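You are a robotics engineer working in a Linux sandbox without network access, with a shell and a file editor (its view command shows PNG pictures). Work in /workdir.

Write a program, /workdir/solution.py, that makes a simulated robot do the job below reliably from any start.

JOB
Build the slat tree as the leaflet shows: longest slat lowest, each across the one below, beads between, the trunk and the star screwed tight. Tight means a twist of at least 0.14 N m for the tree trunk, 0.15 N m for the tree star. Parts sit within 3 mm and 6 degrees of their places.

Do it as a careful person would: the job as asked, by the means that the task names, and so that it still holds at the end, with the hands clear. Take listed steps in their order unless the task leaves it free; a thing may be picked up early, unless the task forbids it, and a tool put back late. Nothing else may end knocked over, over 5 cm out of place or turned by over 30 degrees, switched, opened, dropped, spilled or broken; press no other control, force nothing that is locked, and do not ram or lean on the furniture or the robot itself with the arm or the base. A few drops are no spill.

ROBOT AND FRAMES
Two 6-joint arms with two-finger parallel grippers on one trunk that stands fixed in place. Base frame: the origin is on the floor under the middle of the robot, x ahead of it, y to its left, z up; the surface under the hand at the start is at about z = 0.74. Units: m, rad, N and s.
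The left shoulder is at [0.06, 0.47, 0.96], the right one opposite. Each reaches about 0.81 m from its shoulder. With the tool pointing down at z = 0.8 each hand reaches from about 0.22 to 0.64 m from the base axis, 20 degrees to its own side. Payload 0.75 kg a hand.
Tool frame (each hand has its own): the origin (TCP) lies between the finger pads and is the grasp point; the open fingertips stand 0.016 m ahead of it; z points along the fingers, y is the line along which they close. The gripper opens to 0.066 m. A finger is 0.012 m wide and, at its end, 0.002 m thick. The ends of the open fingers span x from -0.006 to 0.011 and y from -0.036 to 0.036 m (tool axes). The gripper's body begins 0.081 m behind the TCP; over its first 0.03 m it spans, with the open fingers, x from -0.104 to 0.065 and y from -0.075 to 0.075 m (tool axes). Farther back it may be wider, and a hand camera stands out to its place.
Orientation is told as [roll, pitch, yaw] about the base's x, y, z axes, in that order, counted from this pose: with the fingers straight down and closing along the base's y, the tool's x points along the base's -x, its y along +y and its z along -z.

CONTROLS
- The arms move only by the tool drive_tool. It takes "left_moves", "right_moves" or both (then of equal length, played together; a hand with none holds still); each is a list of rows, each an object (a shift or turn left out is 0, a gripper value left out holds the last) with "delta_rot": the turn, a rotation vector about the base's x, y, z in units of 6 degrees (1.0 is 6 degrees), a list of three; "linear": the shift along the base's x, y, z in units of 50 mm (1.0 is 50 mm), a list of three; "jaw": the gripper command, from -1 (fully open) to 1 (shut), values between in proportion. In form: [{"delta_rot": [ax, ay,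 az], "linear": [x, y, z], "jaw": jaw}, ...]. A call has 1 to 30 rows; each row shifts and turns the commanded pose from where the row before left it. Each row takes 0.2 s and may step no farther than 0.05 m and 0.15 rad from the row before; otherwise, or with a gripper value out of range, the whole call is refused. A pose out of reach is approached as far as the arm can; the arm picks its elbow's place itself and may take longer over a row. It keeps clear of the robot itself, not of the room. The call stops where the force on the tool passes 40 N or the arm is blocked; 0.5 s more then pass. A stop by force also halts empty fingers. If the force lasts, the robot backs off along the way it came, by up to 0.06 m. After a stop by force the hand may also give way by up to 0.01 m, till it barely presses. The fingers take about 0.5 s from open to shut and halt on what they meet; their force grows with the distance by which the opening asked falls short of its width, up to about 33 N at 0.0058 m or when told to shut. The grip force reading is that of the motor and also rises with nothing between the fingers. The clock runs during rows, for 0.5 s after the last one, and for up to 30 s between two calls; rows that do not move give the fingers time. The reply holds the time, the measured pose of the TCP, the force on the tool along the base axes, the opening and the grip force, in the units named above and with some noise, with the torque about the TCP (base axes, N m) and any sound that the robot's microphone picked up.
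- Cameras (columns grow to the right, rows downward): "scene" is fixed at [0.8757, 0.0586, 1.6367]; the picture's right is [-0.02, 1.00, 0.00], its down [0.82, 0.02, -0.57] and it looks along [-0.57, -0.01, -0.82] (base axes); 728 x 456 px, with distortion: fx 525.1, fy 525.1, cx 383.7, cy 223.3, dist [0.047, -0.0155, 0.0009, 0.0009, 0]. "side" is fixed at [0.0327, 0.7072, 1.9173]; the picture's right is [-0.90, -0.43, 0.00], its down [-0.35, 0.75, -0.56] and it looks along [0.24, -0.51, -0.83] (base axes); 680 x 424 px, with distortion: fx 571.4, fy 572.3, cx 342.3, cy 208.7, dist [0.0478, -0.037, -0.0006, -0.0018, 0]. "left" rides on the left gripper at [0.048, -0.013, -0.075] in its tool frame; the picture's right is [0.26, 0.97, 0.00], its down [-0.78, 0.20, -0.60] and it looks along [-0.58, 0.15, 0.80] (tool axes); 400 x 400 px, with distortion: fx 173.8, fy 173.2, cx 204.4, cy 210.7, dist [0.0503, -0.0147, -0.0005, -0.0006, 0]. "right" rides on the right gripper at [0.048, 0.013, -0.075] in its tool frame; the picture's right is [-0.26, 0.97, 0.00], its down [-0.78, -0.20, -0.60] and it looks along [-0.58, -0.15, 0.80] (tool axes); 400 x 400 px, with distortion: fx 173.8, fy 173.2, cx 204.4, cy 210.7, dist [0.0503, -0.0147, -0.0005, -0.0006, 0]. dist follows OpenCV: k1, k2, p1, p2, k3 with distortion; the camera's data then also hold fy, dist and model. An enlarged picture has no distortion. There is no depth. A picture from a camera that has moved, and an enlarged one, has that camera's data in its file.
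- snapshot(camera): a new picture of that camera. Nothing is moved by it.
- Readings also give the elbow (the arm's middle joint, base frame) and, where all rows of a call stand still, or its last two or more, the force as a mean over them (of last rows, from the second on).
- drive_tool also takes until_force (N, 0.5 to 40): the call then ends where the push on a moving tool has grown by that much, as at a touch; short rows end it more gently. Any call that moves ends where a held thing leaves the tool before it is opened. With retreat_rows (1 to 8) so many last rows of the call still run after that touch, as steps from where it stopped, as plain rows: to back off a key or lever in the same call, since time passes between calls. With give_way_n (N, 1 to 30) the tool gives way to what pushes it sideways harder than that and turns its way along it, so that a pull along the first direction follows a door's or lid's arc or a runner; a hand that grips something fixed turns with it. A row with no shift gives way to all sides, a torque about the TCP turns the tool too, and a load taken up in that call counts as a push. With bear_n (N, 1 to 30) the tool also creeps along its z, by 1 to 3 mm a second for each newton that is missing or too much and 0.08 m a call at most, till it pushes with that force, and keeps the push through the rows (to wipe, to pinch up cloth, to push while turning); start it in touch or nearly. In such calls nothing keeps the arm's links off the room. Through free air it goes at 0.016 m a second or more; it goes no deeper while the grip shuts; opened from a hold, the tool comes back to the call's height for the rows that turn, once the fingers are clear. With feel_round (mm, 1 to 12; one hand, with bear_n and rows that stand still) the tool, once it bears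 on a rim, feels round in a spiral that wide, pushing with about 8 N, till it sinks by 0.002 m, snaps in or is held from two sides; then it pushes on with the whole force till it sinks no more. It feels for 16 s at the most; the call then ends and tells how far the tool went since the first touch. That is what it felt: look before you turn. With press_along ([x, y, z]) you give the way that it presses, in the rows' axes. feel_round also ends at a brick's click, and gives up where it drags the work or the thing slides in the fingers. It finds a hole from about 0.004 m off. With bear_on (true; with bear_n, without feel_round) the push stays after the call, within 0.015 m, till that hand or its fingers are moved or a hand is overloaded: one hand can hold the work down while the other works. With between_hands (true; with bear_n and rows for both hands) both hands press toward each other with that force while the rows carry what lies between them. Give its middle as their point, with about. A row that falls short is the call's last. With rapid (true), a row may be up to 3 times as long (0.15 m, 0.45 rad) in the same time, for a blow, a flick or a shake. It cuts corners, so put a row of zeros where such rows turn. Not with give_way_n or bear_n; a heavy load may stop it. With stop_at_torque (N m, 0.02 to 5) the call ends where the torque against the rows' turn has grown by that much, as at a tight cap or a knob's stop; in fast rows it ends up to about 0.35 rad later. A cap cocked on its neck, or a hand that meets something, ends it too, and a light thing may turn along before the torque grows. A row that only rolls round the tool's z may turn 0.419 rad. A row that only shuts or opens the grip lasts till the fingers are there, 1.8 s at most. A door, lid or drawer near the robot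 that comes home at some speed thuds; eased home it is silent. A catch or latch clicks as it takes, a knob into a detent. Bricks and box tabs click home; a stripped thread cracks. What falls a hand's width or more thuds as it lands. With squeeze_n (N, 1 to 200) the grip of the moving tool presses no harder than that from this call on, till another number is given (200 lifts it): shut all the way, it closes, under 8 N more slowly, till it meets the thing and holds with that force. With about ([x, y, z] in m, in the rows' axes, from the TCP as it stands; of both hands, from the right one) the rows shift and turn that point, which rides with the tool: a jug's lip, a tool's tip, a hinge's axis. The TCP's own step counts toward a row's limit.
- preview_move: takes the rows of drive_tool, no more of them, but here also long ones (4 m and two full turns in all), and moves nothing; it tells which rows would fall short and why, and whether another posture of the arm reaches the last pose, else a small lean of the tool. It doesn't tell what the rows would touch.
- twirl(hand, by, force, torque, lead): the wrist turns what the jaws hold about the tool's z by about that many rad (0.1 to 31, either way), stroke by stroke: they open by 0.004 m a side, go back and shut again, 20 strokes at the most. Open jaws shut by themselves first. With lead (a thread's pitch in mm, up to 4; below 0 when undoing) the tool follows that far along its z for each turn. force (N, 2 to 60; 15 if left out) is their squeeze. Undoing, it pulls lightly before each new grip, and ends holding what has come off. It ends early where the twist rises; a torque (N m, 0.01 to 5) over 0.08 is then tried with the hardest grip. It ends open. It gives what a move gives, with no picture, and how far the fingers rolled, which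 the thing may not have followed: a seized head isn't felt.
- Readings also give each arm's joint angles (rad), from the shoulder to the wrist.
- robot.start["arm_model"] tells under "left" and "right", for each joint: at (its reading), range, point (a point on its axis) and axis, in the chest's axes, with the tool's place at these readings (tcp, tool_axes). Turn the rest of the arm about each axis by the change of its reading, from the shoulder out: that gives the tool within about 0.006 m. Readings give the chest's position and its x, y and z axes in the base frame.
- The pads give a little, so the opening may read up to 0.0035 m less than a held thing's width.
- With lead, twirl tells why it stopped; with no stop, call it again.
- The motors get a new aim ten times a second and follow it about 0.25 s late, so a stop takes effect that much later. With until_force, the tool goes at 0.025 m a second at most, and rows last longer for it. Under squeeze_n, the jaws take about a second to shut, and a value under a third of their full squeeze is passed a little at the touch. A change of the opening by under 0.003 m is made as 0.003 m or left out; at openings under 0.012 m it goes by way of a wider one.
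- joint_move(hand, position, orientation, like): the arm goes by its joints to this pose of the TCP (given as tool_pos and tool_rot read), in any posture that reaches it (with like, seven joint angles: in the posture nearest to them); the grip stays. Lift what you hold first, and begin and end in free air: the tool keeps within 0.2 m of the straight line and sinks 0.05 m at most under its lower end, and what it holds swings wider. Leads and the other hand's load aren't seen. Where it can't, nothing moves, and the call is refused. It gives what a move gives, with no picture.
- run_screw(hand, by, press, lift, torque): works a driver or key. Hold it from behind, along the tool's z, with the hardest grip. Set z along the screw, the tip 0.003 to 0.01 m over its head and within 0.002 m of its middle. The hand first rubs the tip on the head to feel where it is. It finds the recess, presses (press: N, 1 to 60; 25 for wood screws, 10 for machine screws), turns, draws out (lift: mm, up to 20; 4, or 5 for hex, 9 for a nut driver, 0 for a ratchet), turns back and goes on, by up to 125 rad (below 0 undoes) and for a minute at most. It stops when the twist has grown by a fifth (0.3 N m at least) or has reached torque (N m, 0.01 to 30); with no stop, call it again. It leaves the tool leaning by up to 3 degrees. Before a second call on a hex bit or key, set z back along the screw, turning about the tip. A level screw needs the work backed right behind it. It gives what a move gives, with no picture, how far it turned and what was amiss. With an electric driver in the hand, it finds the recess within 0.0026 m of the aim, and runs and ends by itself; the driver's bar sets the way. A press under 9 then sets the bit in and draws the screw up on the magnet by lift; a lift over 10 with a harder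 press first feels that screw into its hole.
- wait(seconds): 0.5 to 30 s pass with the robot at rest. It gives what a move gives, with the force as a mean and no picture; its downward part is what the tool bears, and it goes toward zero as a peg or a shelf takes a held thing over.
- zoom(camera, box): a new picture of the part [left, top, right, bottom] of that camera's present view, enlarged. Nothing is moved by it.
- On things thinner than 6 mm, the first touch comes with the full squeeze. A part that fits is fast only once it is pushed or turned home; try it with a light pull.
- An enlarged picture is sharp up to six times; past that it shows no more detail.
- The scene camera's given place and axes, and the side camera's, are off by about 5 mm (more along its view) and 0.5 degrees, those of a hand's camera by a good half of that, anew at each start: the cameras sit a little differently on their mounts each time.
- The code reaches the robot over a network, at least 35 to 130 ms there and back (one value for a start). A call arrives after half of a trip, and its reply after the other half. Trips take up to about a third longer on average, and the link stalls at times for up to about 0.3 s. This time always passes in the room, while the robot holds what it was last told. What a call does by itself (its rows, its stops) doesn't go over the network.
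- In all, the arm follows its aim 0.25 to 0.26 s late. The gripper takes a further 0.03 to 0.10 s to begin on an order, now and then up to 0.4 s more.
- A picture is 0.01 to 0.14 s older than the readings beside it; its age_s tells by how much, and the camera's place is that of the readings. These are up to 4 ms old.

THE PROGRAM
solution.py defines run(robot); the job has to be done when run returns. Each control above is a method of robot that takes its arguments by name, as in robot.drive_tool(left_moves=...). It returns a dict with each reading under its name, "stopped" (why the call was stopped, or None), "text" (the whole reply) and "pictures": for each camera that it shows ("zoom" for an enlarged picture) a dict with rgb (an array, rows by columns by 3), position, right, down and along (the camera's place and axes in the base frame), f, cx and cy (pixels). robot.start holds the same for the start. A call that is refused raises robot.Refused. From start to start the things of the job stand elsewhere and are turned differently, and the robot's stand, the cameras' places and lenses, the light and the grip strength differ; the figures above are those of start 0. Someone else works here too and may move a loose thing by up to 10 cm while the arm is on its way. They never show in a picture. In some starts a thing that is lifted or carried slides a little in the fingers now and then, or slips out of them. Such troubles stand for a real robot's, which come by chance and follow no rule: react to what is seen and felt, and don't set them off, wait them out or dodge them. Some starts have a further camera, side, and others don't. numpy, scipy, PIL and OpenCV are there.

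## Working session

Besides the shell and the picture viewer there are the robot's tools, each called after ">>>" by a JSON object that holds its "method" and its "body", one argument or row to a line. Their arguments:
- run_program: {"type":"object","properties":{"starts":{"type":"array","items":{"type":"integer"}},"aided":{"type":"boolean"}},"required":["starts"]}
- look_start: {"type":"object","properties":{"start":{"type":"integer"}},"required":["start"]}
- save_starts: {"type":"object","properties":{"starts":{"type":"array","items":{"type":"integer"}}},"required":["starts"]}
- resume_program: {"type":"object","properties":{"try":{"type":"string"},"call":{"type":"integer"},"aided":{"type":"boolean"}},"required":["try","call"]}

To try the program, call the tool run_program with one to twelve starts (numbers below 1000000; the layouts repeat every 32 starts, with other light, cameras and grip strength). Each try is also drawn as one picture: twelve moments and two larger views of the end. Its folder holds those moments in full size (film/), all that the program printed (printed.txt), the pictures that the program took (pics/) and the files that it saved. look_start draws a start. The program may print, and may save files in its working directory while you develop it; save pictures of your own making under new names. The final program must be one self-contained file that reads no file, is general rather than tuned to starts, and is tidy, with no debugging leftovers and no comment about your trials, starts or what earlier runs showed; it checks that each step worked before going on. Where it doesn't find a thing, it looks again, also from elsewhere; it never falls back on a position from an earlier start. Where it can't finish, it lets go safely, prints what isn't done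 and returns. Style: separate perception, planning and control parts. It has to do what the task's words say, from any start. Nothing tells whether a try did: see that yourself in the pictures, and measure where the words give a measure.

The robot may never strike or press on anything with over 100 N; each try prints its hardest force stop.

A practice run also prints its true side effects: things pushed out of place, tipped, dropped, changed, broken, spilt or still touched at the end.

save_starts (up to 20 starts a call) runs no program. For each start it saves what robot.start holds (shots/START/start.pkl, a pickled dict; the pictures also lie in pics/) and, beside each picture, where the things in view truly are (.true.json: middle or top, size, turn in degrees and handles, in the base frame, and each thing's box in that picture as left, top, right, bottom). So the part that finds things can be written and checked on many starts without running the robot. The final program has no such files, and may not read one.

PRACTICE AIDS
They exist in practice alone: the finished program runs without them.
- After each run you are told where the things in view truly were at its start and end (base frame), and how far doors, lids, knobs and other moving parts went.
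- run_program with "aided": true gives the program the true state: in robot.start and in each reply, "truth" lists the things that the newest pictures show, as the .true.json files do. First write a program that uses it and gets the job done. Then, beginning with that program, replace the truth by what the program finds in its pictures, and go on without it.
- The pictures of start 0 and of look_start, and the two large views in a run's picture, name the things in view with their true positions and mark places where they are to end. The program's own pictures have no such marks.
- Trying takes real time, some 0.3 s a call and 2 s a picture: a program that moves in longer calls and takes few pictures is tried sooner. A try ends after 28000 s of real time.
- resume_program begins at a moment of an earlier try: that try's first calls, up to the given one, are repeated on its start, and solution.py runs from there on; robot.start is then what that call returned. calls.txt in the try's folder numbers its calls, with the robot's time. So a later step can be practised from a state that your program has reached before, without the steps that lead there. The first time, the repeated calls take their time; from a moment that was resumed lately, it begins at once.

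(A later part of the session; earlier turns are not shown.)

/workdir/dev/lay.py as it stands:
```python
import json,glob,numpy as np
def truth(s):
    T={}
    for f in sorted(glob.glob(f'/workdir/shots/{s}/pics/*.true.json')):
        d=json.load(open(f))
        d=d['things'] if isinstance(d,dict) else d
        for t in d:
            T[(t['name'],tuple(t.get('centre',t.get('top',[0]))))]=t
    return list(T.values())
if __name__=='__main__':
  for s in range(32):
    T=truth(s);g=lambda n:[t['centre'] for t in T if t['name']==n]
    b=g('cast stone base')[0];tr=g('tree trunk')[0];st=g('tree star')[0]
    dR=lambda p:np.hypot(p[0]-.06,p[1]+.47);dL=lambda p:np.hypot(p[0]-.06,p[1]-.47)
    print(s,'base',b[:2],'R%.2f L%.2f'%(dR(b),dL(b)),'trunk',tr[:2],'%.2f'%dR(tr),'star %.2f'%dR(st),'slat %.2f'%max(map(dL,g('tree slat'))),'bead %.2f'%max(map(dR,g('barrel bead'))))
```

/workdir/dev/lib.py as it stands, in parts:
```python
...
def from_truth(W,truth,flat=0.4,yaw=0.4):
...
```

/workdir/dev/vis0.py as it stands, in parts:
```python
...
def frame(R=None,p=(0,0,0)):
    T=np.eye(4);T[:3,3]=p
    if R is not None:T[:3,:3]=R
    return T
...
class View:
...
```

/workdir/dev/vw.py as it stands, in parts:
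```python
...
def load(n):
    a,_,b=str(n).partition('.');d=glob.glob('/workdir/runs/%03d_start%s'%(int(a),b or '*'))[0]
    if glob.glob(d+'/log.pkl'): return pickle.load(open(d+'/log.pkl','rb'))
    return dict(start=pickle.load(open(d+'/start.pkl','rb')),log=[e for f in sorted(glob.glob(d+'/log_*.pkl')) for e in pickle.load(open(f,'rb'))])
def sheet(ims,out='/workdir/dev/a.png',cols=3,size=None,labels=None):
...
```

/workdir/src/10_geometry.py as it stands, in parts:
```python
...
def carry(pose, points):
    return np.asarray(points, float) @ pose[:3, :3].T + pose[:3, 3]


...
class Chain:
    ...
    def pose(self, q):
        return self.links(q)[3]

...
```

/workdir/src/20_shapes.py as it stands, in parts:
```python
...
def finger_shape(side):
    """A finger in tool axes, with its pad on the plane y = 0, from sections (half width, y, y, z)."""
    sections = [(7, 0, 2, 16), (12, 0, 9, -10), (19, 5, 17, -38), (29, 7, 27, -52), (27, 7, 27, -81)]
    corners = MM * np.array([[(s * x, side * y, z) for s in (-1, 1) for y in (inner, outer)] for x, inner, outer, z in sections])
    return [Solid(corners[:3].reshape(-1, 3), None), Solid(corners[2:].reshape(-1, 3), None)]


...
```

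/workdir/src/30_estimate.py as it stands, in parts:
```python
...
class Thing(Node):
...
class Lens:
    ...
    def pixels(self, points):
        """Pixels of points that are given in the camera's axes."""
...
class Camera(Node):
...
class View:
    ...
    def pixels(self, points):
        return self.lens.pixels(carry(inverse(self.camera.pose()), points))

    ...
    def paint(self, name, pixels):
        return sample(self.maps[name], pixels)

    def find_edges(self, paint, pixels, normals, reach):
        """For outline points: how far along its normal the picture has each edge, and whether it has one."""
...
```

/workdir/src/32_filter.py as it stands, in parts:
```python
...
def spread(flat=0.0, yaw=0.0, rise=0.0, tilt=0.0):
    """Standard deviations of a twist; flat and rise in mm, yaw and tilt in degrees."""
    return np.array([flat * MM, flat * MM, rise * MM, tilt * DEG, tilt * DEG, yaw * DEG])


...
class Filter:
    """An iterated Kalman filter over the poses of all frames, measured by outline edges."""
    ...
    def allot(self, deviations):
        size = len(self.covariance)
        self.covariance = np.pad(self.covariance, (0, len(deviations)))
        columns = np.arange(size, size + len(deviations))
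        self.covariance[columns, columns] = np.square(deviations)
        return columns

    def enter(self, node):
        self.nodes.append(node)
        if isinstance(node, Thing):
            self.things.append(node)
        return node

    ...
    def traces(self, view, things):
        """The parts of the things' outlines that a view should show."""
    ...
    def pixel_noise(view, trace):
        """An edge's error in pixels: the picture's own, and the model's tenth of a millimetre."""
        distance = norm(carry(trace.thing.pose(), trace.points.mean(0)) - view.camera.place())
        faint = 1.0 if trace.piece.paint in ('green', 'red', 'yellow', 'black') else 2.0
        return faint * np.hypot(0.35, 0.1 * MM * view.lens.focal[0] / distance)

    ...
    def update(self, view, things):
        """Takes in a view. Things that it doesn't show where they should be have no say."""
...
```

```bash
cd /workdir; cat dev/vw.py dev/show.py dev/tr.py dev/mv.py dev/offline.py dev/fake.py; cat dev/fall.sh; ls runs | tail -15; cat runs/020_start19/trace.txt | tail -70
```

```text
import numpy as np, cv2, pickle, glob
from PIL import Image
def load(n):
    a,_,b=str(n).partition('.');d=glob.glob('/workdir/runs/%03d_start%s'%(int(a),b or '*'))[0]
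    if glob.glob(d+'/log.pkl'): return pickle.load(open(d+'/log.pkl','rb'))
    return dict(start=pickle.load(open(d+'/start.pkl','rb')),log=[e for f in sorted(glob.glob(d+'/log_*.pkl')) for e in pickle.load(open(f,'rb'))])
def sheet(ims,out='/workdir/dev/a.png',cols=3,size=None,labels=None):
    ims=[np.ascontiguousarray(i) for i in ims]
    if size: ims=[cv2.resize(i,(int(i.shape[1]*size/max(i.shape[:2])),int(i.shape[0]*size/max(i.shape[:2]))),interpolation=cv2.INTER_AREA if max(i.shape[:2])>size else cv2.INTER_CUBIC) for i in ims]
    H=max(i.shape[0] for i in ims);W=max(i.shape[1] for i in ims)
    cols=min(cols,len(ims))
    rows=(len(ims)+cols-1)//cols
    S=np.zeros((rows*H,cols*W,3),np.uint8)
    for k,i in enumerate(ims):
        y,x=(k//cols)*H,(k%cols)*W
        S[y:y+i.shape[0],x:x+i.shape[1]]=i
        if labels: cv2.putText(S,str(labels[k]),(x+3,y+14),0,0.45,(0,255,255),1)
    Image.fromarray(S).save(out)
from lib import *
def recon(D,e):
    """Filter-like object with the poses logged at a picture."""
    W=Filter();shp=dict(bead=bead_shape,base=base_shape,trunk=trunk_shape,star=star_shape,holder=holder_shape)
    for k,L,p in e['things']: W.things.append(Thing(k,slat_shape(L) if k=='slat' else shp[k](),None,p,None,L))
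    c=Camera(e['cam'],None,e['campose'],None,e['pic']);c.white=e['white']
    class H: pass
    for p,g in e['tools']:
        h=H();h.tool=None;h.fingers=[Thing('finger',finger_shape(s),None,p@frame((0,s*g/2,0))) for s in(-1,1)];W.hands.append(h)
    return W,View(c,e['pic'])
if __name__=='__main__':
    D=load(sys.argv[1]);tags=sys.argv[2].split(',');P=[e for e in D['log'] if e['kind']=='pic' and 'things' in e and (e['tag'] in tags or str(e['n']) in tags)]
    ims=[]
    for e in P:
        W,v=recon(D,e);ims.append(overlay(W,v,things=[] if 'raw' in sys.argv else None,fingers='f' in sys.argv))
    print(len(ims));sheet(ims,cols=int(sys.argv[3]) if len(sys.argv)>3 else 4,labels=['%s %s %d'%(e['cam'],e['tag'],e['n']) for e in P])
from lib import *
D=load(sys.argv[1]);a,b=int(sys.argv[2]),int(sys.argv[3]);last={}
for e in D['log']:
    if e['kind']!='pic' or not e['truth'] or not a<=e['n']<=b: continue
    out=[]
    for t in e['truth']:
        if t['name']=='tree slat' and t['centre'][2]>.78 or t['name'] in('tree star','tree trunk','cast stone base') and t['centre'][2]>.755:
            k=t['name'].split()[-1]+('%d'%round(t['size'][0]*1000) if 'slat' in t['name'] else '')
            v=(round(t['yaw']),round(t['tilt']),round(t['centre'][2]*1000))
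            est=[p for kk,L,p in e.get('things',[]) if kk+('%d'%round(L*1000) if L else '')==k]
            if last.get(k)!=v:
                last[k]=v;out.append('%s y%d t%d z%d'%(k,*v)+(' (est%+.0f)'%wrap(heading(est[0])/DEG-t['yaw'],180) if est and 'slat' in k else ''))
    if out: print(e['n'],e['tag'],'; '.join(out))
from lib import *
D=load(sys.argv[1]);a,b=int(sys.argv[2]),int(sys.argv[3]);h=sys.argv[4];last=None;lq=None
for e in D['log']:
    if e['kind']=='move':
        r=e['r'];p=np.array(r[h+'_tool_pos'])*1000;q=np.array(r[h+'_joint angles'])[[0,1,3,4,5,6]]*1000
        if a<=e['n']<=b:
            A=e['args'];m=A.get(h+'_moves',[])
            if m: print(e['n'],'%.1f'%r['clock'],len(m),'cmd',(np.sum([x.get('linear',[0,0,0]) for x in m],0)*50).round(1),'got',(p-last).round(1),'dq',(q-lq).round().astype(int),'F',r[h+'_contact_force'],'Tz',r[h+'_ft_torque'][2],*[k for k in A if 'moves' not in k])
        last=p;lq=q
import sys;sys.path.insert(0,'/workdir')
import solution
class R:
    start=None
    class Refused(Exception): pass
    def __getattr__(s,n): raise solution.Halt()
solution.run(R())
"""Kinematic stand-in: belief = truth, for checking the planning on all layouts."""
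from lib import *
from lay import truth
import time
class Fake:
    class Refused(Exception): pass
    def __init__(s,n):
        s.start=pickle.load(open(f'../shots/{n}/start.pkl','rb'));s.clock=0;s.state=dict(s.start);s.job=None;s.calls=0;s.tw=0
    def drive_tool(s,**k):
        name=[a for a in k if a.endswith('_moves')][0][:-6];h=[h for h in s.job.hands if h.name==name][0];s.calls+=1
        pose=h.reading.copy();rows=k[name+'_moves'];s.clock+=.2*len(rows)+.7;st=s.state
        for r in rows:
            assert norm(r.get('linear',[0]*3))<=1 and norm(r.get('delta_rot',[0]*3))*6*DEG<=.419
            pose=frame(pose[:3,3]+50*MM*np.array(r.get('linear',[0]*3)),turn(6*DEG*np.array(r.get('delta_rot',[0]*3)))@pose[:3,:3])
            if 'jaw' in r: st[name+'_finger_gap']=max((1-r['jaw'])/2*FULL_GAP,getattr(h,'want',0) if r['jaw']==1 else 0)
        st[name+'_tool_pos']=pose[:3,3];st[name+'_tool_rot']=Rotation.from_matrix(pose[:3,:3]@POINTING_DOWN).as_euler('xyz');st['stopped']=None
        if len(rows)>1 and rows[0].get('delta_rot') and 'linear' not in rows[0]: s.tw+=1
        st[name+'_ft_torque']=[0,0,.3 if s.tw%14 in(12,13) or rows[0].get('delta_rot')==[0,0,-.25] else 0]
        return st
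Hand.SAG=Hand.DRAG=np.zeros(6)
_h=Hand.holds
def holds(s,w): s.want=w;return _h(s,w)
Hand.holds=holds
_p=Hand.press
def press(s,sh):
    if s.opening==0 or (s.load() and s.load().kind in('trunk','star') and s.load().place()[2]>.755 and getattr(s,'n',0)%2): s.lag=s.lag+sh;s.n=0
    else: _p(s,sh)
Hand.press=press
def ease(s): s.lag=np.zeros(3)
Hand.ease=ease
_st=Skills.stroke
def stroke(s,h,p,per):
    r=_st(s,h,p,per);p.local[2,3]=max(p.local[2,3]-.002,BASE_HEIGHT if p.kind=='trunk' else .17);return r and p.kind=='star'
Skills.stroke=stroke
PIC=[0]
def pic(s,*a): PIC[0]+=1;return True
Scene.snapshot=Scene.close_up=Scene.view=pic
Scene.take_stock=Scene.note_clutter=lambda s,v:None
Scene.measure=lambda s,v,sl:set(s.world.things)
OUT=[]
def spy(cls,name,fmt):
    f=getattr(cls,name)
    def g(s,*a,**k):
        r=f(s,*a,**k);t=fmt(s,r,*a)
        if t: OUT.append(t)
        return r
    setattr(cls,name,g)
spy(Skills,'pick',lambda s,r,g:'%s%s%s%d%s%s'%(g.thing.kind[:2]*(not g.thing.length),'%d'%(g.thing.length*1000) if g.thing.length else '',g.hand.name[0].upper(),round(g.style[1]/DEG),'%+d'%round(g.style[2]/MM) if g.style[2] else '','~' if g.cost>.5*abs(g.style[1])+12*abs(g.style[2])+1e-6 else ''))
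spy(Skills,'set_down',lambda s,r,h,t:'(%.2f,%.2f)'%tuple(t.point()[:2]))
spy(Skills,'carry_over',lambda s,r,h,t,*a:'f%d'%((t.depth-r[1])/MM) if t.depth-r[1]>.05 else '')
spy(Job,'collar_plan',lambda s,r:'col[%d %d %d]'%(wrap(r[1][0]-r[0][0].other().azimuth(s.base.place()))/DEG,r[1][1]/DEG,r[1][2]/DEG))
spy(Skills,'hold_down',lambda s,r,h,b,y,l:'hold[%s %d %d]'%(h.name[0],(y-h.azimuth(b.place()))/DEG,l/DEG))
spy(Router,'route',lambda s,r:('' if r and len(r)<4 else 'VIA%s'%(r and len(r)))+('STRAIN' if strain(s.ends[1])==np.inf else ''))
def play(n):
    r=Fake(n);r.job=j=Job(r);from_truth(j.world,truth(n));OUT.clear();PIC[0]=0
    for t in j.world.things: j.scene.footprints[t]=t.balls()[:,:2];t.witnesses={1,2}
    t=time.time();j.run();print(n,'%ds'%(time.time()-t),' '.join(OUT),flush=True);return j
if __name__=='__main__':
    for n in (map(int,sys.argv[1].split(',')) if len(sys.argv)>1 else range(32)): play(n)
export OMP_NUM_THREADS=1; (python fake.py $(seq -s, 0 15) > f1.txt 2>&1 &  python fake.py $(seq -s, 16 31) > f2.txt 2>&1; wait); cat f1.txt f2.txt | grep -v "^The tree\|^Not done" | uniq > f.txt
014_start19
015_start19
016_start19
017_start19
018_start19
019_start19
020_start19
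021_start32
021_start33
021_start37
021_start47
021_start48
021_start55
021_start59
021_start61
 722  1144    press right [-0. -0. -3.] lag [-0.5 -1.3 -5.5] z 944.3
 723  1146    press right [-0. -0. -3.] lag [-0.6 -1.5 -8.4] z 944.2
 723  1146   hold_down left base -1.35 0.977
 726  1152    . le 2.2mm 0.3deg ho9 st9 tr9 ba9 sl6 SL2 sl9 sl9 sl9 sl9 be9 0.4s
 727  1152    . lez 0.1mm 0.0deg TR5 ba6 sl9 0.2s
 731  1160    press left [-0.5  2.3 -8. ] lag [-1.8  3.5 -6.6] z 781.2
 732  1162    press left [-0.5  2.3 -8. ] lag [ -4.4   7.7 -14.5] z 781.1
 733  1164    press left [-0.5  2.3 -8. ] lag [ -6.9  10.4 -22.4] z 781.0
 734  1164    . le 0.9mm 0.2deg ho9 tr9 ba9 sl6 SL5 sl9 sl7 sl8 be8 be9 be6 0.6s
 735  1164    . lez 0.0mm 0.1deg tr6 ba9 SL0 0.2s
 736  1170   roll 4.90 False 0.03 q6 2.50
 736  1170   stroke (False, 0.03, 'q6 2.50', 'z 177.2')
 736  1170  screw_star
 736  1170   regrip G(right star lean0 off0 c0.00) base 3.14
 738  1175    roll -3.14 False -0.01 q6 -0.63
 739  1175    . ri 0.2mm 0.2deg ho6 st8 ba9 sl9 sl9 sl9 sl9 sl9 0.2s
 740  1176    holds (True, 0.0115)
 741  1180   roll 3.04 False 0.04 q6 2.40
 741  1180   stroke (False, 0.04, 'q6 2.40', 'z 177.2')
 741  1180   regrip G(right star lean0 off0 c0.00) base 3.14
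 743  1184    roll -3.14 False -0.03 q6 -0.74
 744  1184    . ri 0.3mm 0.3deg st8 ba9 sl9 sl9 sl9 sl9 sl9 0.2s
 745  1186    holds (True, 0.0115)
 746  1189   roll 3.14 False 0.03 q6 2.39
 746  1189   stroke (False, 0.03, 'q6 2.39', 'z 176.9')
 746  1189   regrip G(right star lean0 off0 c0.00) base 3.14
 748  1194    roll -3.14 False -0.02 q6 -0.74
 749  1194    . ri 0.2mm 0.2deg st8 ba9 sl9 sl9 sl9 sl9 sl9 0.2s
 751  1197    holds (True, 0.0112)
 752  1200   roll 3.15 False 0.05 q6 2.40
 752  1200   stroke (False, 0.05, 'q6 2.40', 'z 176.4')
 752  1200   regrip G(right star lean0 off0 c0.00) base 3.14
 754  1204    roll -3.14 False -0.02 q6 -0.73
 755  1204    . ri 0.4mm 0.6deg st8 ba6 SL5 SL5 sl9 SL3 sl8 0.7s
 757  1207    holds (True, 0.0115)
 758  1211   roll 3.14 False 0.07 q6 2.40
 758  1211   stroke (False, 0.07, 'q6 2.40', 'z 175.9')
 758  1211   regrip G(right star lean0 off0 c0.00) base 3.14
 760  1214    roll -3.14 False 0.0 q6 -0.74
 761  1214    . ri 0.2mm 0.4deg st8 BA5 SL5 SL5 sl9 SL3 sl8 0.8s
 763  1218    holds (True, 0.0115)
 764  1222   roll 3.14 False 0.05 q6 2.40
 764  1222   stroke (False, 0.05, 'q6 2.40', 'z 175.4')
 764  1222   regrip G(right star lean0 off0 c0.00) base 3.14
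 766  1226    roll -3.14 False 0.0 q6 -0.74
 767  1226    . ri 0.5mm 0.1deg st8 ba6 SL1 SL2 SL3 SL0 SL1 0.5s
 769  1229    holds (True, 0.0112)
 770  1232   roll 3.14 False 0.06 q6 2.40
 770  1232   stroke (False, 0.06, 'q6 2.40', 'z 174.7')
 770  1232   regrip G(right star lean0 off0 c0.00) base 3.14
 772  1236    roll -3.14 False -0.03 q6 -0.73
 773  1236    . ri 0.3mm 0.1deg HO3 st8 ba6 SL1 SL0 SL0 SL0 SL0 0.3s
 775  1239    holds (True, 0.0112)
 776  1242   !! stopped in row 12 (right hand): the torque grew by the amount asked; the commanded pose is now the measured one []
 776  1242   roll 3.13 True -0.16 q6 1.93
 777  1243   roll 0.05 False 0.12 q6 1.94
 778  1244   roll 0.05 False 0.23 q6 1.98
 779  1245   roll 0.05 False 0.2 q6 2.03
 780  1246   roll 0.05 False 0.23 q6 2.08
 781  1247   roll 0.05 False 0.25 q6 2.13
 781  1247   stroke (True, 0.25, 'q6 2.13', 'z 174.3')
 788  1271  check_tree
 789  1271   . scz 0.0mm 0.0deg ho9 ST0 TR0 BA4 SL2 SL0 SL0 SL3 SL0 SL0 BE0 BE2 BE0 0.6s
 790  1271   . siz 2.2mm 0.1deg st9 TR2 ba9 SL0 SL2 SL0 SL3 SL0 SL0 BE0 BE2 BE0 be7 be7 0.4s
 790  1271   square 2
 790  1271   square 4
 790  1271   square 6
 790  1271   square 8
 790  1271   square 10
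 790  1271  clear_hands
```

```bash
cd /workdir; for s in 33 37 47 61; do echo == $s; cat runs/021_start$s/trace.txt | cut -c1-170; done; cat dev/lib.py dev/t3.py
```

```text
== 33
   0     0  survey
   0     0   . sc 0.0mm 0.0deg  0.0s
   0     0   . si 5.2mm 0.6deg ho6 tr8 ba9 sl9 sl9 sl9 sl9 sl9 sl9 be9 be9 be9 be9 be9 0.2s
   4     8   . sc 2.2mm 0.0deg ho8 tr7 ba8 sl9 sl9 sl9 sl8 sl9 sl9 be9 be9 be9 be9 be9 0.2s
   4     8   . si 1.0mm 0.1deg ho6 tr7 ba9 sl9 sl9 sl9 sl9 sl9 sl9 be9 be9 be9 be9 be9 0.2s
   5     8   . scz 2.7mm 0.2deg ho8 tr6 ba9 sl9 sl8 sl9 sl9 be9 be9 be9 be9 be9 0.1s
   6     8   . scz 1.3mm 0.1deg ba9 sl9 sl9 sl9 sl9 sl9 sl9 be9 be9 be9 0.1s
   7     8   . scz 0.7mm 0.0deg ho8 TR5 ba9 sl9 sl9 sl9 sl9 be9 be9 be9 be9 be9 0.3s
   8     8   . scz 0.6mm 0.0deg ho9 TR3 ba8 sl9 sl9 sl9 sl9 sl9 sl9 0.2s
  11    16   . le 10.7mm 2.9deg ba9 sl9 sl9 sl9 sl9 sl7 SL4 0.2s
  13    19   . le 5.4mm 0.5deg ba9 sl9 sl9 sl9 sl6 SL3 0.2s
  15    23   . le 6.3mm 0.3deg ho8 ba8 sl9 sl9 sl9 sl9 sl9 0.1s
  17    27   . le 3.7mm 0.8deg ba9 sl9 sl9 be9 be9 be9 0.1s
  21    37   . ri 5.1mm 2.4deg ho8 be9 be9 be9 0.1s
  23    40   . ri 5.6mm 0.6deg ho6 ba8 be9 be9 be9 be9 0.1s
  25    44   . ri 2.8mm 0.2deg ho7 ba9 sl9 sl8 be9 be9 be9 be9 be9 0.1s
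  27    48   . ri 1.4mm 0.1deg ho9 ba9 sl9 sl7 sl9 be9 be9 be9 0.1s
  28    52   = holder(3,4) base(3,4) slat140(3,4) slat90(3,4) slat65(3,3) slat190(3,4) slat115(3,4) bead(3,4) bead(3,3) bead(3,4) bead(3,4) bead(3,3) slat165(1,1)
== 37
   0     0  survey
   0     0   . sc 0.0mm 0.0deg  0.0s
   0     0   . si 2.5mm 0.2deg ho9 tr8 ba9 sl9 sl9 sl9 sl9 sl9 sl9 be9 be9 be9 be9 be9 0.4s
   4    10   . sc 0.4mm 0.0deg ho9 st9 tr9 ba9 sl9 sl9 sl9 sl9 sl9 sl9 be9 be9 be9 be9 be9 0.2s
   4    10   . si 0.6mm 0.1deg ho8 st9 TR4 ba9 sl9 sl9 sl9 sl9 sl9 be9 be9 be9 be9 be9 0.3s
   5    10   . scz 7.4mm 0.1deg ho9 st8 tr9 ba9 sl9 be9 be9 be9 be9 be9 0.1s
   6    10   . scz 1.9mm 0.1deg ho9 st8 tr9 ba9 sl9 sl9 sl9 sl9 sl9 sl9 be9 be9 be9 be9 be9 0.2s
   7    10   . scz 1.1mm 0.1deg ho9 st9 tr9 ba9 be9 be9 be9 0.1s
   8    10   . scz 0.5mm 0.1deg ho9 tr9 ba9 sl9 sl9 sl9 sl9 sl9 be9 be9 be9 be9 0.1s
  11    18   . le 8.3mm 4.3deg ba9 sl9 sl9 sl9 sl9 sl9 sl9 0.1s
  13    22   . le 2.0mm 1.1deg ba9 SL3 SL3 SL5 sl9 sl9 sl9 0.3s
  15    25   . le 0.8mm 0.3deg ho9 st8 TR2 ba8 SL5 SL4 sl8 sl9 sl7 sl9 be9 be9 be9 0.8s
  17    30   . le 2.1mm 0.5deg ho9 tr8 ba9 sl9 be9 be9 be9 be9 0.2s
  21    40   . ri 4.5mm 1.9deg ho9 st9 0.1s
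  23    44   . ri 1.3mm 0.6deg ho9 0.1s
  25    48   . ri 9.9mm 0.7deg ho9 st7 tr8 ba9 sl8 be9 be9 be9 be9 be9 0.2s
  27    52   . ri 4.3mm 0.3deg ho9 st7 tr6 ba9 sl9 sl9 sl9 be9 be9 be9 be9 be9 0.1s
  28    56   = holder(3,4) star(3,4) trunk(3,4) base(3,4) slat65(2,3) slat190(3,4) slat90(3,4) slat140(3,4) bead(3,4) bead(3,4) bead(3,4) bead(3,4) bead(3,4)
== 47
   0     0  survey
   0     0   . sc 0.0mm 0.0deg  0.0s
   0     0   . si 7.0mm 0.4deg ho8 st9 TR3 ba9 sl9 sl9 sl9 sl9 sl9 sl9 be9 be9 be9 be9 0.3s
   4     9   . sc 0.4mm 0.0deg ho9 st9 ba9 sl9 sl9 sl9 sl9 sl9 sl9 be9 be9 be9 be9 be9 0.2s
   4     9   . si 0.8mm 0.0deg ho9 st9 ba9 sl9 sl9 sl9 sl9 sl9 sl9 be9 be9 be9 0.2s
   5     9   . scz 0.8mm 0.1deg ho9 st9 sl9 be9 be9 be9 be9 0.1s
   6     9   . scz 2.0mm 0.1deg ho9 ba9 sl9 sl9 sl9 sl9 sl9 be9 be9 be9 be9 be9 0.1s
   7     9   . scz 0.8mm 0.0deg ho9 st9 ba9 sl9 sl9 sl9 be9 be9 be9 be9 be9 0.1s
   8     9   . scz 1.7mm 0.0deg ho9 ba9 sl9 sl9 sl9 sl9 sl9 sl9 be9 be9 0.1s
  11    16   . le 5.3mm 1.9deg ba9 sl9 sl9 sl9 0.1s
  13    20   . le 3.7mm 0.4deg sl9 sl6 SL6 sl9 sl9 sl9 0.1s
  15    23   . le 4.4mm 0.1deg ho9 st9 ba9 sl9 sl9 sl9 sl9 sl9 sl9 be9 be9 0.2s
  17    27   . le 1.3mm 0.2deg ho9 sl9 BE1 0.2s
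  21    37   . ri 2.1mm 0.6deg ho8 ST4 be9 be9 be9 0.2s
  23    40   . ri 2.0mm 0.2deg ho8 st8 be9 be9 0.1s
  25    43   . ri 1.6mm 0.3deg ho9 st8 ba8 sl9 sl9 sl9 sl9 be9 be9 be9 be9 be9 0.2s
  27    47   . ri 1.4mm 0.1deg ho9 ba9 sl9 be9 be9 be9 0.1s
  28    51   = holder(3,4) star(3,4) base(3,4) slat165(3,4) slat115(3,4) slat65(3,4) slat190(3,4) slat140(3,4) slat90(3,3) bead(3,4) bead(3,4) bead(3,3) bead(3,3) bead(3,
== 61
   0     0  survey
   0     0   . sc 0.0mm 0.0deg  0.0s
   0     0   . si 7.2mm 0.2deg ba8 sl9 sl9 sl9 sl9 be9 be9 be9 be9 be9 0.3s
   4     9   . sc 3.0mm 0.2deg ba9 sl9 sl9 sl9 sl9 sl9 sl9 be9 be9 be9 be9 be9 HO5 st9 0.3s
   4     9   . si 1.6mm 0.1deg ba9 sl9 sl9 sl9 be9 be9 be9 be9 be8 st7 0.1s
   5     9   . scz 2.2mm 0.1deg ba9 sl9 sl9 be9 be9 be9 be9 be9 st9 HO5 tr7 0.3s
   6     9   . scz 3.6mm 0.0deg ba9 sl8 sl9 sl9 sl9 sl9 sl8 be9 be9 be9 tr8 0.1s
   7     9   . scz 1.1mm 0.1deg ba9 sl9 sl9 be9 be9 be9 be9 be9 st8 tr7 0.1s
   8     9   . scz 0.3mm 0.1deg ba9 sl9 sl9 sl9 sl9 sl9 sl9 be9 st9 tr7 0.2s
  11    18   . le 14.9mm 7.4deg ba9 sl9 sl9 sl9 sl9 sl9 0.2s
  13    22   . le 2.3mm 0.4deg ba9 sl8 sl8 sl9 sl9 sl9 0.1s
  15    26   . le 5.1mm 0.8deg ba9 sl9 sl9 sl9 sl9 sl9 sl9 be9 st8 tr7 0.2s
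  17    30   . le 2.4mm 0.3deg ba9 sl6 sl9 be9 be9 be9 be9 tr6 0.1s
  21    40   . ri 7.5mm 2.4deg be9 be9 be9 be9 ST5 tr6 0.2s
  23    44   . ri 7.4mm 1.6deg be9 be9 be9 be9 0.1s
  25    48   . ri 3.8mm 0.3deg ba9 sl9 sl9 sl8 be9 be9 be9 be9 be9 tr9 0.1s
  27    52   . ri 1.1mm 0.2deg ba9 sl9 sl9 sl9 sl9 be9 be9 be9 be9 HO0 HO5 0.4s
  29    58   = base(3,4) slat115(3,4) slat165(3,4) slat65(3,4) slat190(3,4) slat140(3,3) slat90(3,3) bead(3,4) bead(3,4) bead(3,4) bead(3,4) bead(3,4) star(1,3) trunk(3,4
import glob,pickle,sys,numpy as np,cv2
from vw import load,sheet
for _f in sorted(glob.glob('/workdir/src/[1-6]*.py')): exec(compile(open(_f).read(),_f,'exec'))
np.set_printoptions(precision=2,suppress=True,linewidth=200)
def overlay(W,view,things=None,scale=1,fingers=False,gamma=0.75):
    im=(255*np.clip(view.rgb/255,0,1)**gamma).astype(np.uint8)
    if scale!=1: im=cv2.resize(im,None,fx=scale,fy=scale,interpolation=cv2.INTER_CUBIC)
    im=np.ascontiguousarray(im)
    def dot(p,c): cv2.circle(im,tuple(int(v) for v in np.round((p+.5)*scale-.5)),1 if scale>1 or view.lens.focal[0]>400 else 0,c,-1)
    for t in W.traces(view,W.things if things is None else things):
        for p in view.pixels(carry(t.thing.pose(),t.points)): dot(p,(255,0,255) if t.piece.paint!='red' else (0,255,255))
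    if fingers:
        for h in W.hands:
            for f in h.fingers:
                for s in f.solids:
                    for p in view.pixels(carry(f.pose(),outline(view,f,s,300)[0])): dot(p,(255,255,0))
    return im
def from_truth(W,truth,flat=0.4,yaw=0.4):
    for t in truth:
        n=t['name'];z=TABLE_Z;L=0
        if n=='tree slat': L=t['size'][0];k,sh='slat',slat_shape(L)
        elif n=='barrel bead': k,sh='bead',bead_shape()
        elif n=='cast stone base': k,sh='base',base_shape()
        elif n=='tree trunk': k,sh,z='trunk',trunk_shape(),TABLE_Z+TRUNK_SEAT
        elif n=='tree star': k,sh,z='star',star_shape(),TABLE_Z+STAR_SEAT
        elif n=='trunk holder': k,sh='holder',holder_shape()
        else: continue
        W.enter(Thing(k,sh,W.allot(spread(flat,yaw,0.05,0.03)),frame(t['centre'][:2]+[z],turn_z(t['yaw']*DEG)),None,L))
from lib import *
from lay import truth
import time
NAME={'slat':'tree slat','bead':'barrel bead','base':'cast stone base','trunk':'tree trunk','star':'tree star','holder':'trunk holder'}
def compare(W,T,tol=0.025):
    miss=[];used=set();err=[]
    for t in T:
        k=[a for a,b in NAME.items() if b==t['name']]
        if not k: continue
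        c=[(norm(q.place()[:2]-t['centre'][:2]),id(q),q) for q in W.things if q.kind==k[0] and (k[0]!='slat' or abs(q.length-t['size'][0])<.005) and id(q) not in used]
        if c and min(c)[0]<tol: used.add(min(c)[1]);err.append(min(c)[0])
        else: miss.append(k[0]+('%d'%(t['size'][0]*1000) if k[0]=='slat' else ''))
    return miss,['%s%d@%.2f,%.2f c%d'%(q.kind,q.length*1000,*q.place()[:2],q.credit) for q in W.things if id(q) not in used],max(err,default=0)
class R: pass
def setup(s):
    r=R();r.start=pickle.load(open(f'../shots/{s}/start.pkl','rb'));W=Filter();W.hands=[HandModel(W,n,r.start) for n in('left','right')]
    return r,W,Scene(r,W)
if __name__=='__main__':
  cams=sys.argv[1].split(',');ims=[]
  for s in (map(int,sys.argv[2].split(',')) if len(sys.argv)>2 else range(32)):
    r,W,S=setup(s);t=time.time()
    for c in cams:
        v=S.view(c,r.start['pictures'][c]);S.take_stock(v)
    m,f,e=compare(W,truth(s));print(s,'%.1fs'%(time.time()-t),'err %.1f'%(e/MM),'miss',' '.join(m),'| false',f)
    ims.append(overlay(W,v))
  if len(sys.argv)>2: sheet(ims,cols=2 if cams[-1] in('scene','side') else 4)
```

```bash
cd /workdir/dev; cat > d1.py <<'E'
"""Shows matched (cyan) and unmatched (magenta) outline points of one kind, with things at the truth."""
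from lib import *
from show import recon
def setup(D,e):
    W=Filter();W.hands=[]
    class H:
        def body_balls(s,q): return np.zeros((1,4))
        class arm: read=None
    for p,g in e['tools']:
        h=H();h.tool=None;h.fingers=[Thing('finger',finger_shape(s),None,p@frame((0,s*g/2,0))) for s in(-1,1)];W.hands.append(h)
    c=W.enter(Camera(e['cam'],W.allot(spread(3,.5,3,.5)),e['campose'],None,e['pic']));c.white=e['white']
    return W,View(c,e['pic'])
def marks(W,v,t,scale):
    im=np.ascontiguousarray(cv2.resize((255*np.clip(v.rgb/255,0,1)**.75).astype(np.uint8),None,fx=scale,fy=scale,interpolation=cv2.INTER_CUBIC));P=[];txt=[]
    for tr in W.traces(v,[t]):
        px=v.pixels(carry(t.pose(),tr.points));off,found=v.find_edges(tr.piece.paint,px,tr.normals,np.full(len(px),3.))
        ok=found&(np.abs(off)<1.2+1.2*W.pixel_noise(v,tr));txt.append('%s %d/%d'%(tr.piece.paint[:2],ok.sum(),len(ok)))
        for p,o,f in zip(px,ok,found): cv2.circle(im,tuple(int(a) for a in np.round((p+.5)*scale-.5)),1,(0,255,255) if o else (255,255,0) if f else (255,0,255),-1);P.append(p)
    if not P: return None,''
    P=np.array(P)*scale;m=(P.max(0)+P.min(0))/2;h=(P.max(0)-P.min(0)).max()/2+12
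    return im[max(0,int(m[1]-h)):int(m[1]+h),max(0,int(m[0]-h)):int(m[0]+h)],' '.join(txt)
if __name__=='__main__':
  ims=[];L=[]
  for spec in sys.argv[2:]:
    run,_,ns=spec.partition(':');D=load(run);T={}
    for e in D['log']:
        for t in (e.get('truth') or []): T[t['name'],round(t['centre'][0],3),round(t['centre'][1],3)]=t
    for e in D['log']:
        if e['kind']=='pic' and 'things' in e and (not ns or str(e['n']) in ns.split(',')):
            W,v=setup(D,e);from_truth(W,T.values());W.update(v,W.things)
            for t in W.things:
                if t.kind+('%d'%round(t.length*1000) if t.length else '')==sys.argv[1]:
                    im,txt=marks(W,v,t,3)
                    if im is not None: ims.append(im);L.append('%s %d %s %s'%(run,e['n'],e['cam'][:2],txt))
  sheet(ims,cols=5,size=330,labels=L)
E
python d1.py trunk 21.33:4,5,7,8,25 21.47:4,5,7,15,25 21.37:4,15,17,25,27
```

```text
(no output)
```

View /workdir/dev/a.png

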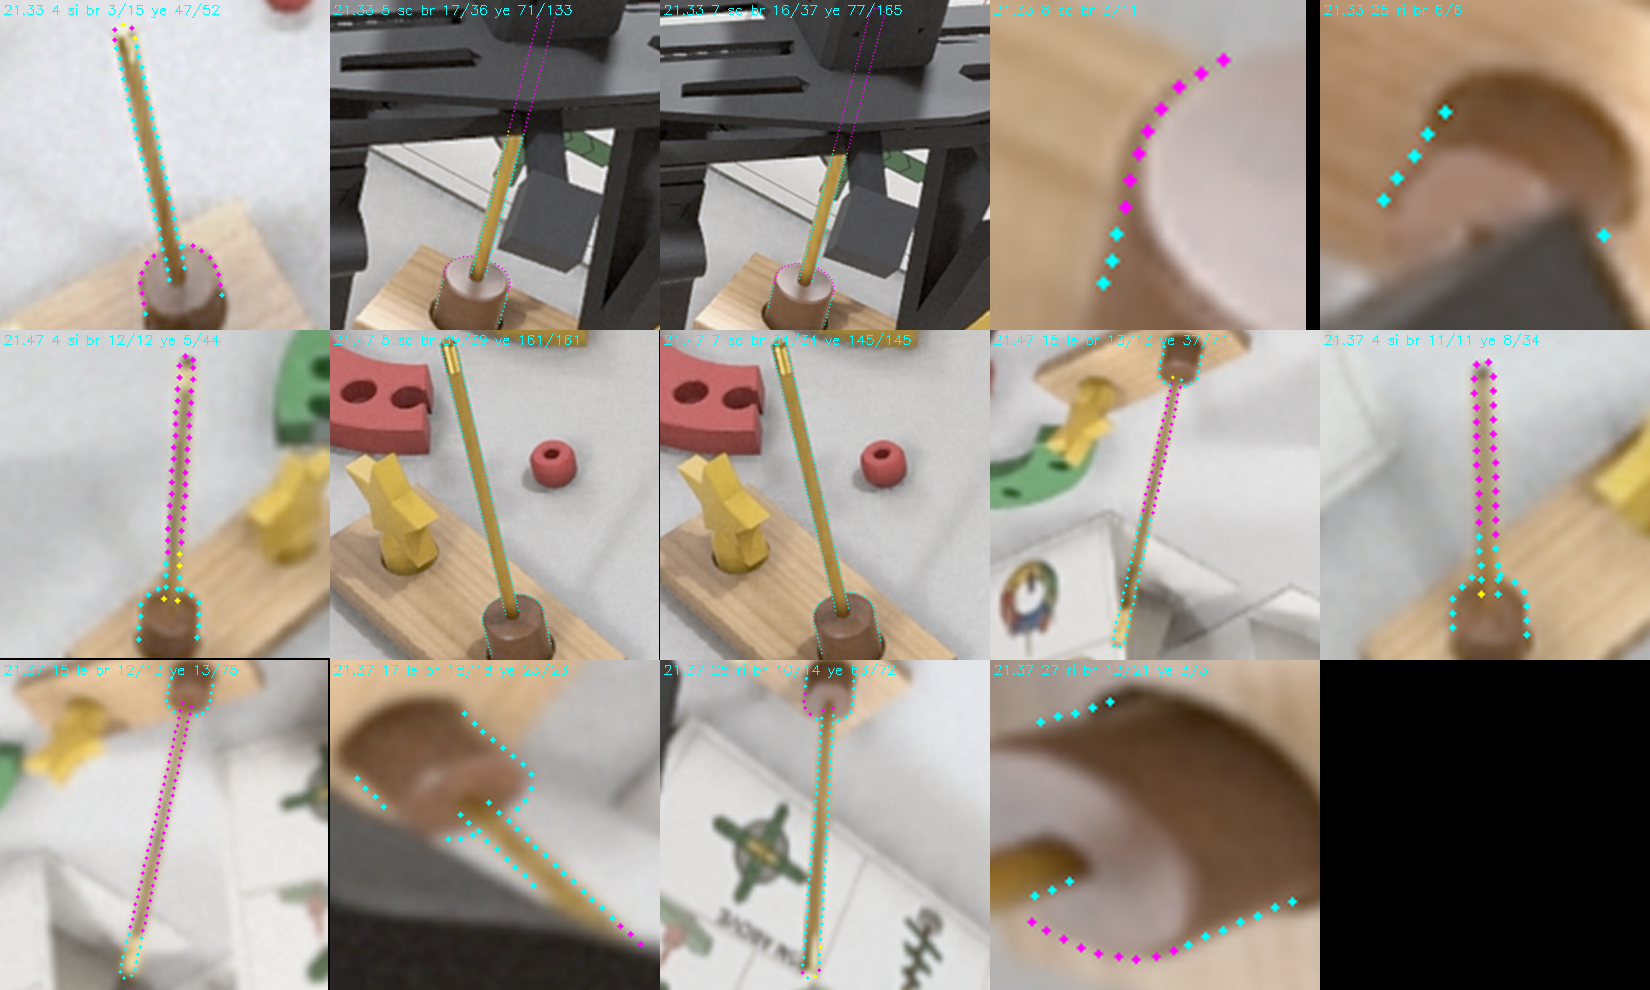

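```bash
cd /workdir/dev; python d1.py holder 21.61:4,5,7,15,21,23,27 21.33:4,23,25; cp a.png b.png; python - <<'E'
from lib import *
ims=[];L=[]
for run,ns in (('21.37',(11,13,15)),('21.33',(11,13)),('21.47',(13,))):
    for e in load(run)['log']:
        if e['n'] in ns: ims.append(e['pic']['rgb']);L.append('%s %d %s'%(run,e['n'],e['white'].round(2)))
sheet(ims,cols=3,size=520,labels=L)
E
```

```text
(no output)
```

View /workdir/dev/b.png

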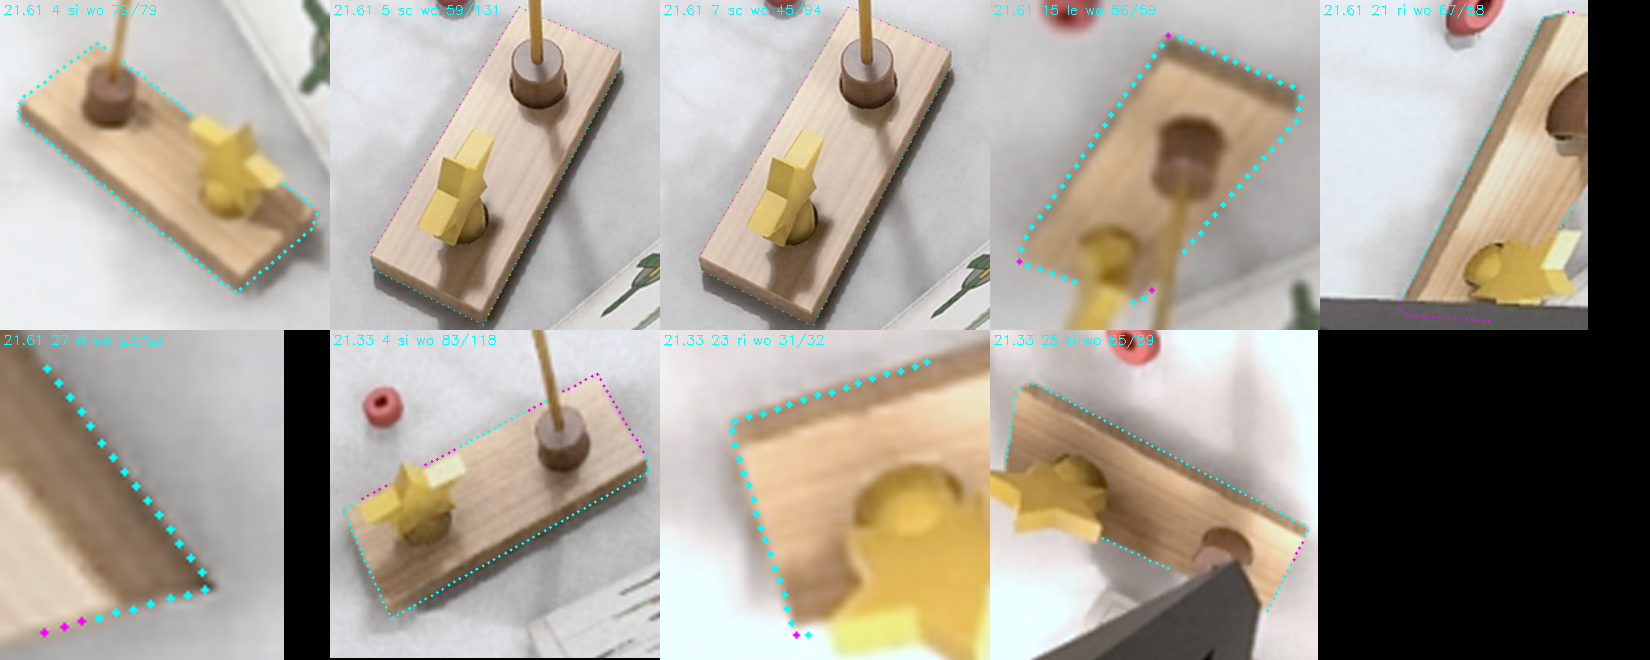

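View /workdir/dev/a.png

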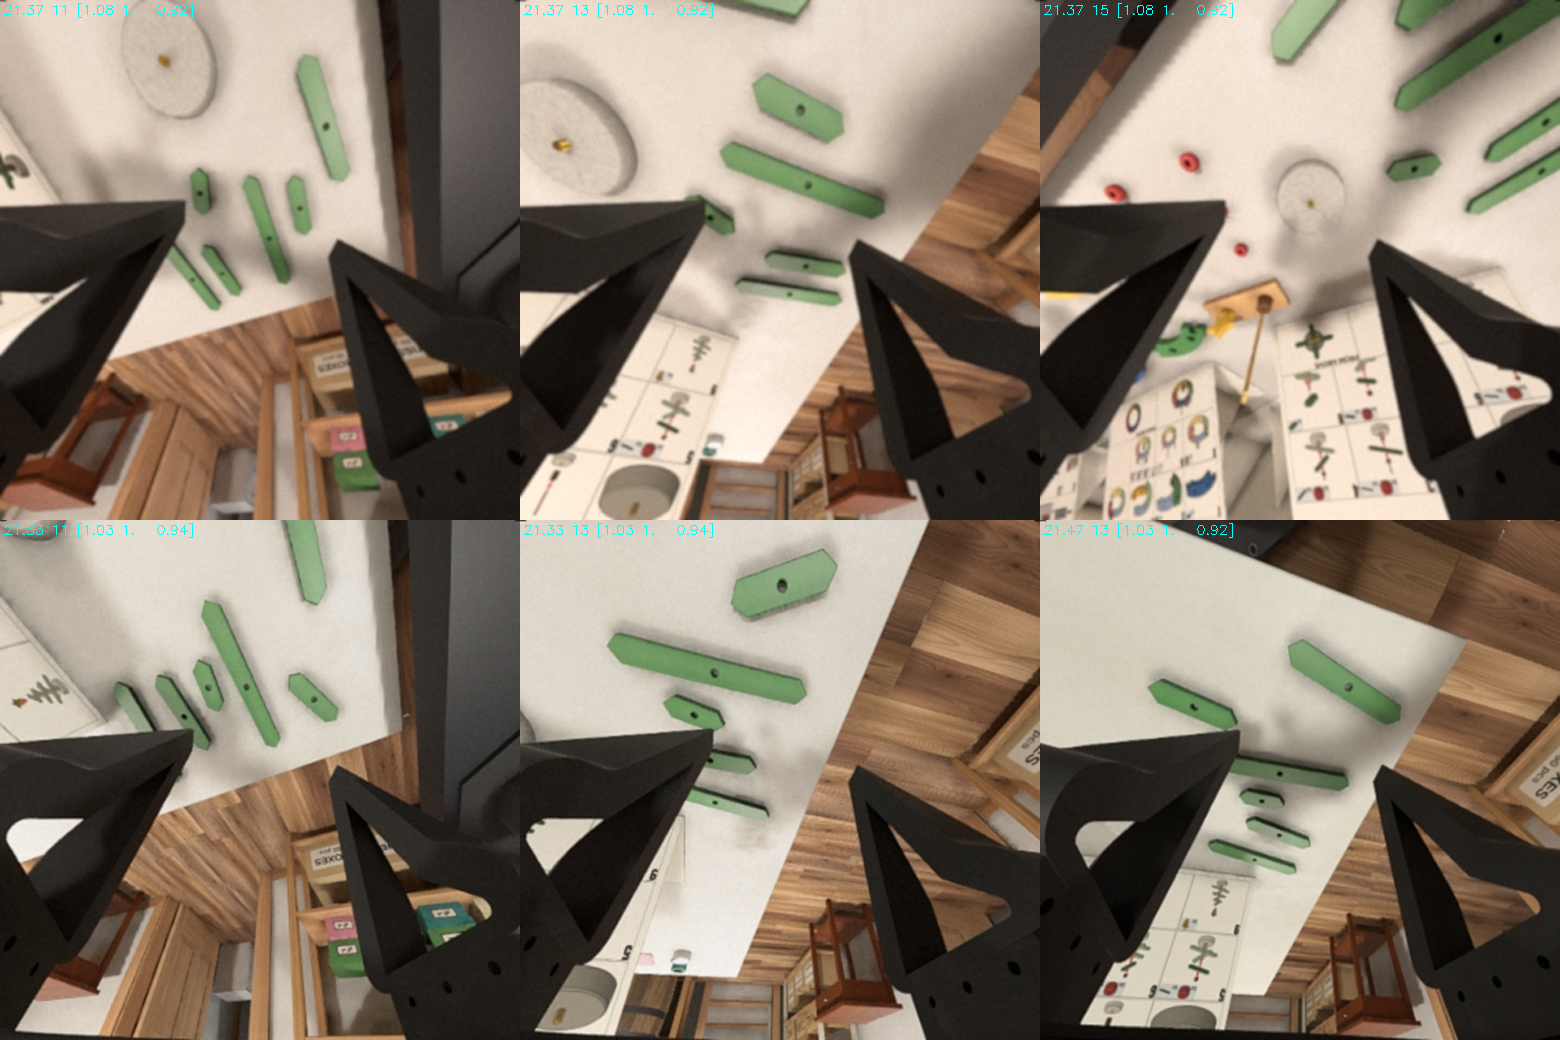

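```bash
cd /workdir/dev; python - <<'E'
from lib import *
D=load('21.33');ims=[]
for e in D['log']:
    if e['n'] in (3,4,5,6): 
        if e['kind']=='pic': ims.append(e['pic']['rgb']);print(e['n'],e['cam'],[p[:3,3].round(3) for p,g in e.get('tools',[])]);T=e['truth']
print([(t['name'],t['centre']) for t in T])
sheet(ims,cols=2,size=760)
E
```

```text
3 scene []
4 side [array([0.22, 0.27, 1.03]), array([ 0.22, -0.27,  1.03])]
5 scene [array([0.22, 0.27, 1.03]), array([ 0.22, -0.27,  1.03])]
6 scene [array([0.22, 0.27, 1.03]), array([ 0.22, -0.27,  1.03])]
[('cast stone base', [0.48, -0.001, 0.758]), ('tree slat', [0.366, 0.242, 0.745]), ('barrel bead', [0.322, -0.067, 0.747]), ('tree slat', [0.535, 0.252, 0.745]), ('barrel bead', [0.389, -0.077, 0.747]), ('tree slat', [0.258, 0.13, 0.745]), ('barrel bead', [0.428, -0.242, 0.747]), ('tree slat', [0.466, 0.242, 0.745]), ('barrel bead', [0.332, -0.129, 0.747]), ('tree slat', [0.289, 0.291, 0.745]), ('barrel bead', [0.353, -0.201, 0.747]), ('tree slat', [0.413, 0.223, 0.745]), ('tree trunk', [0.501, -0.162, 0.838]), ('tree star', [0.507, -0.241, 0.781]), ('ring quarter', [0.276, -0.385, 0.749]), ('ring quarter', [0.381, -0.385, 0.749])]
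```

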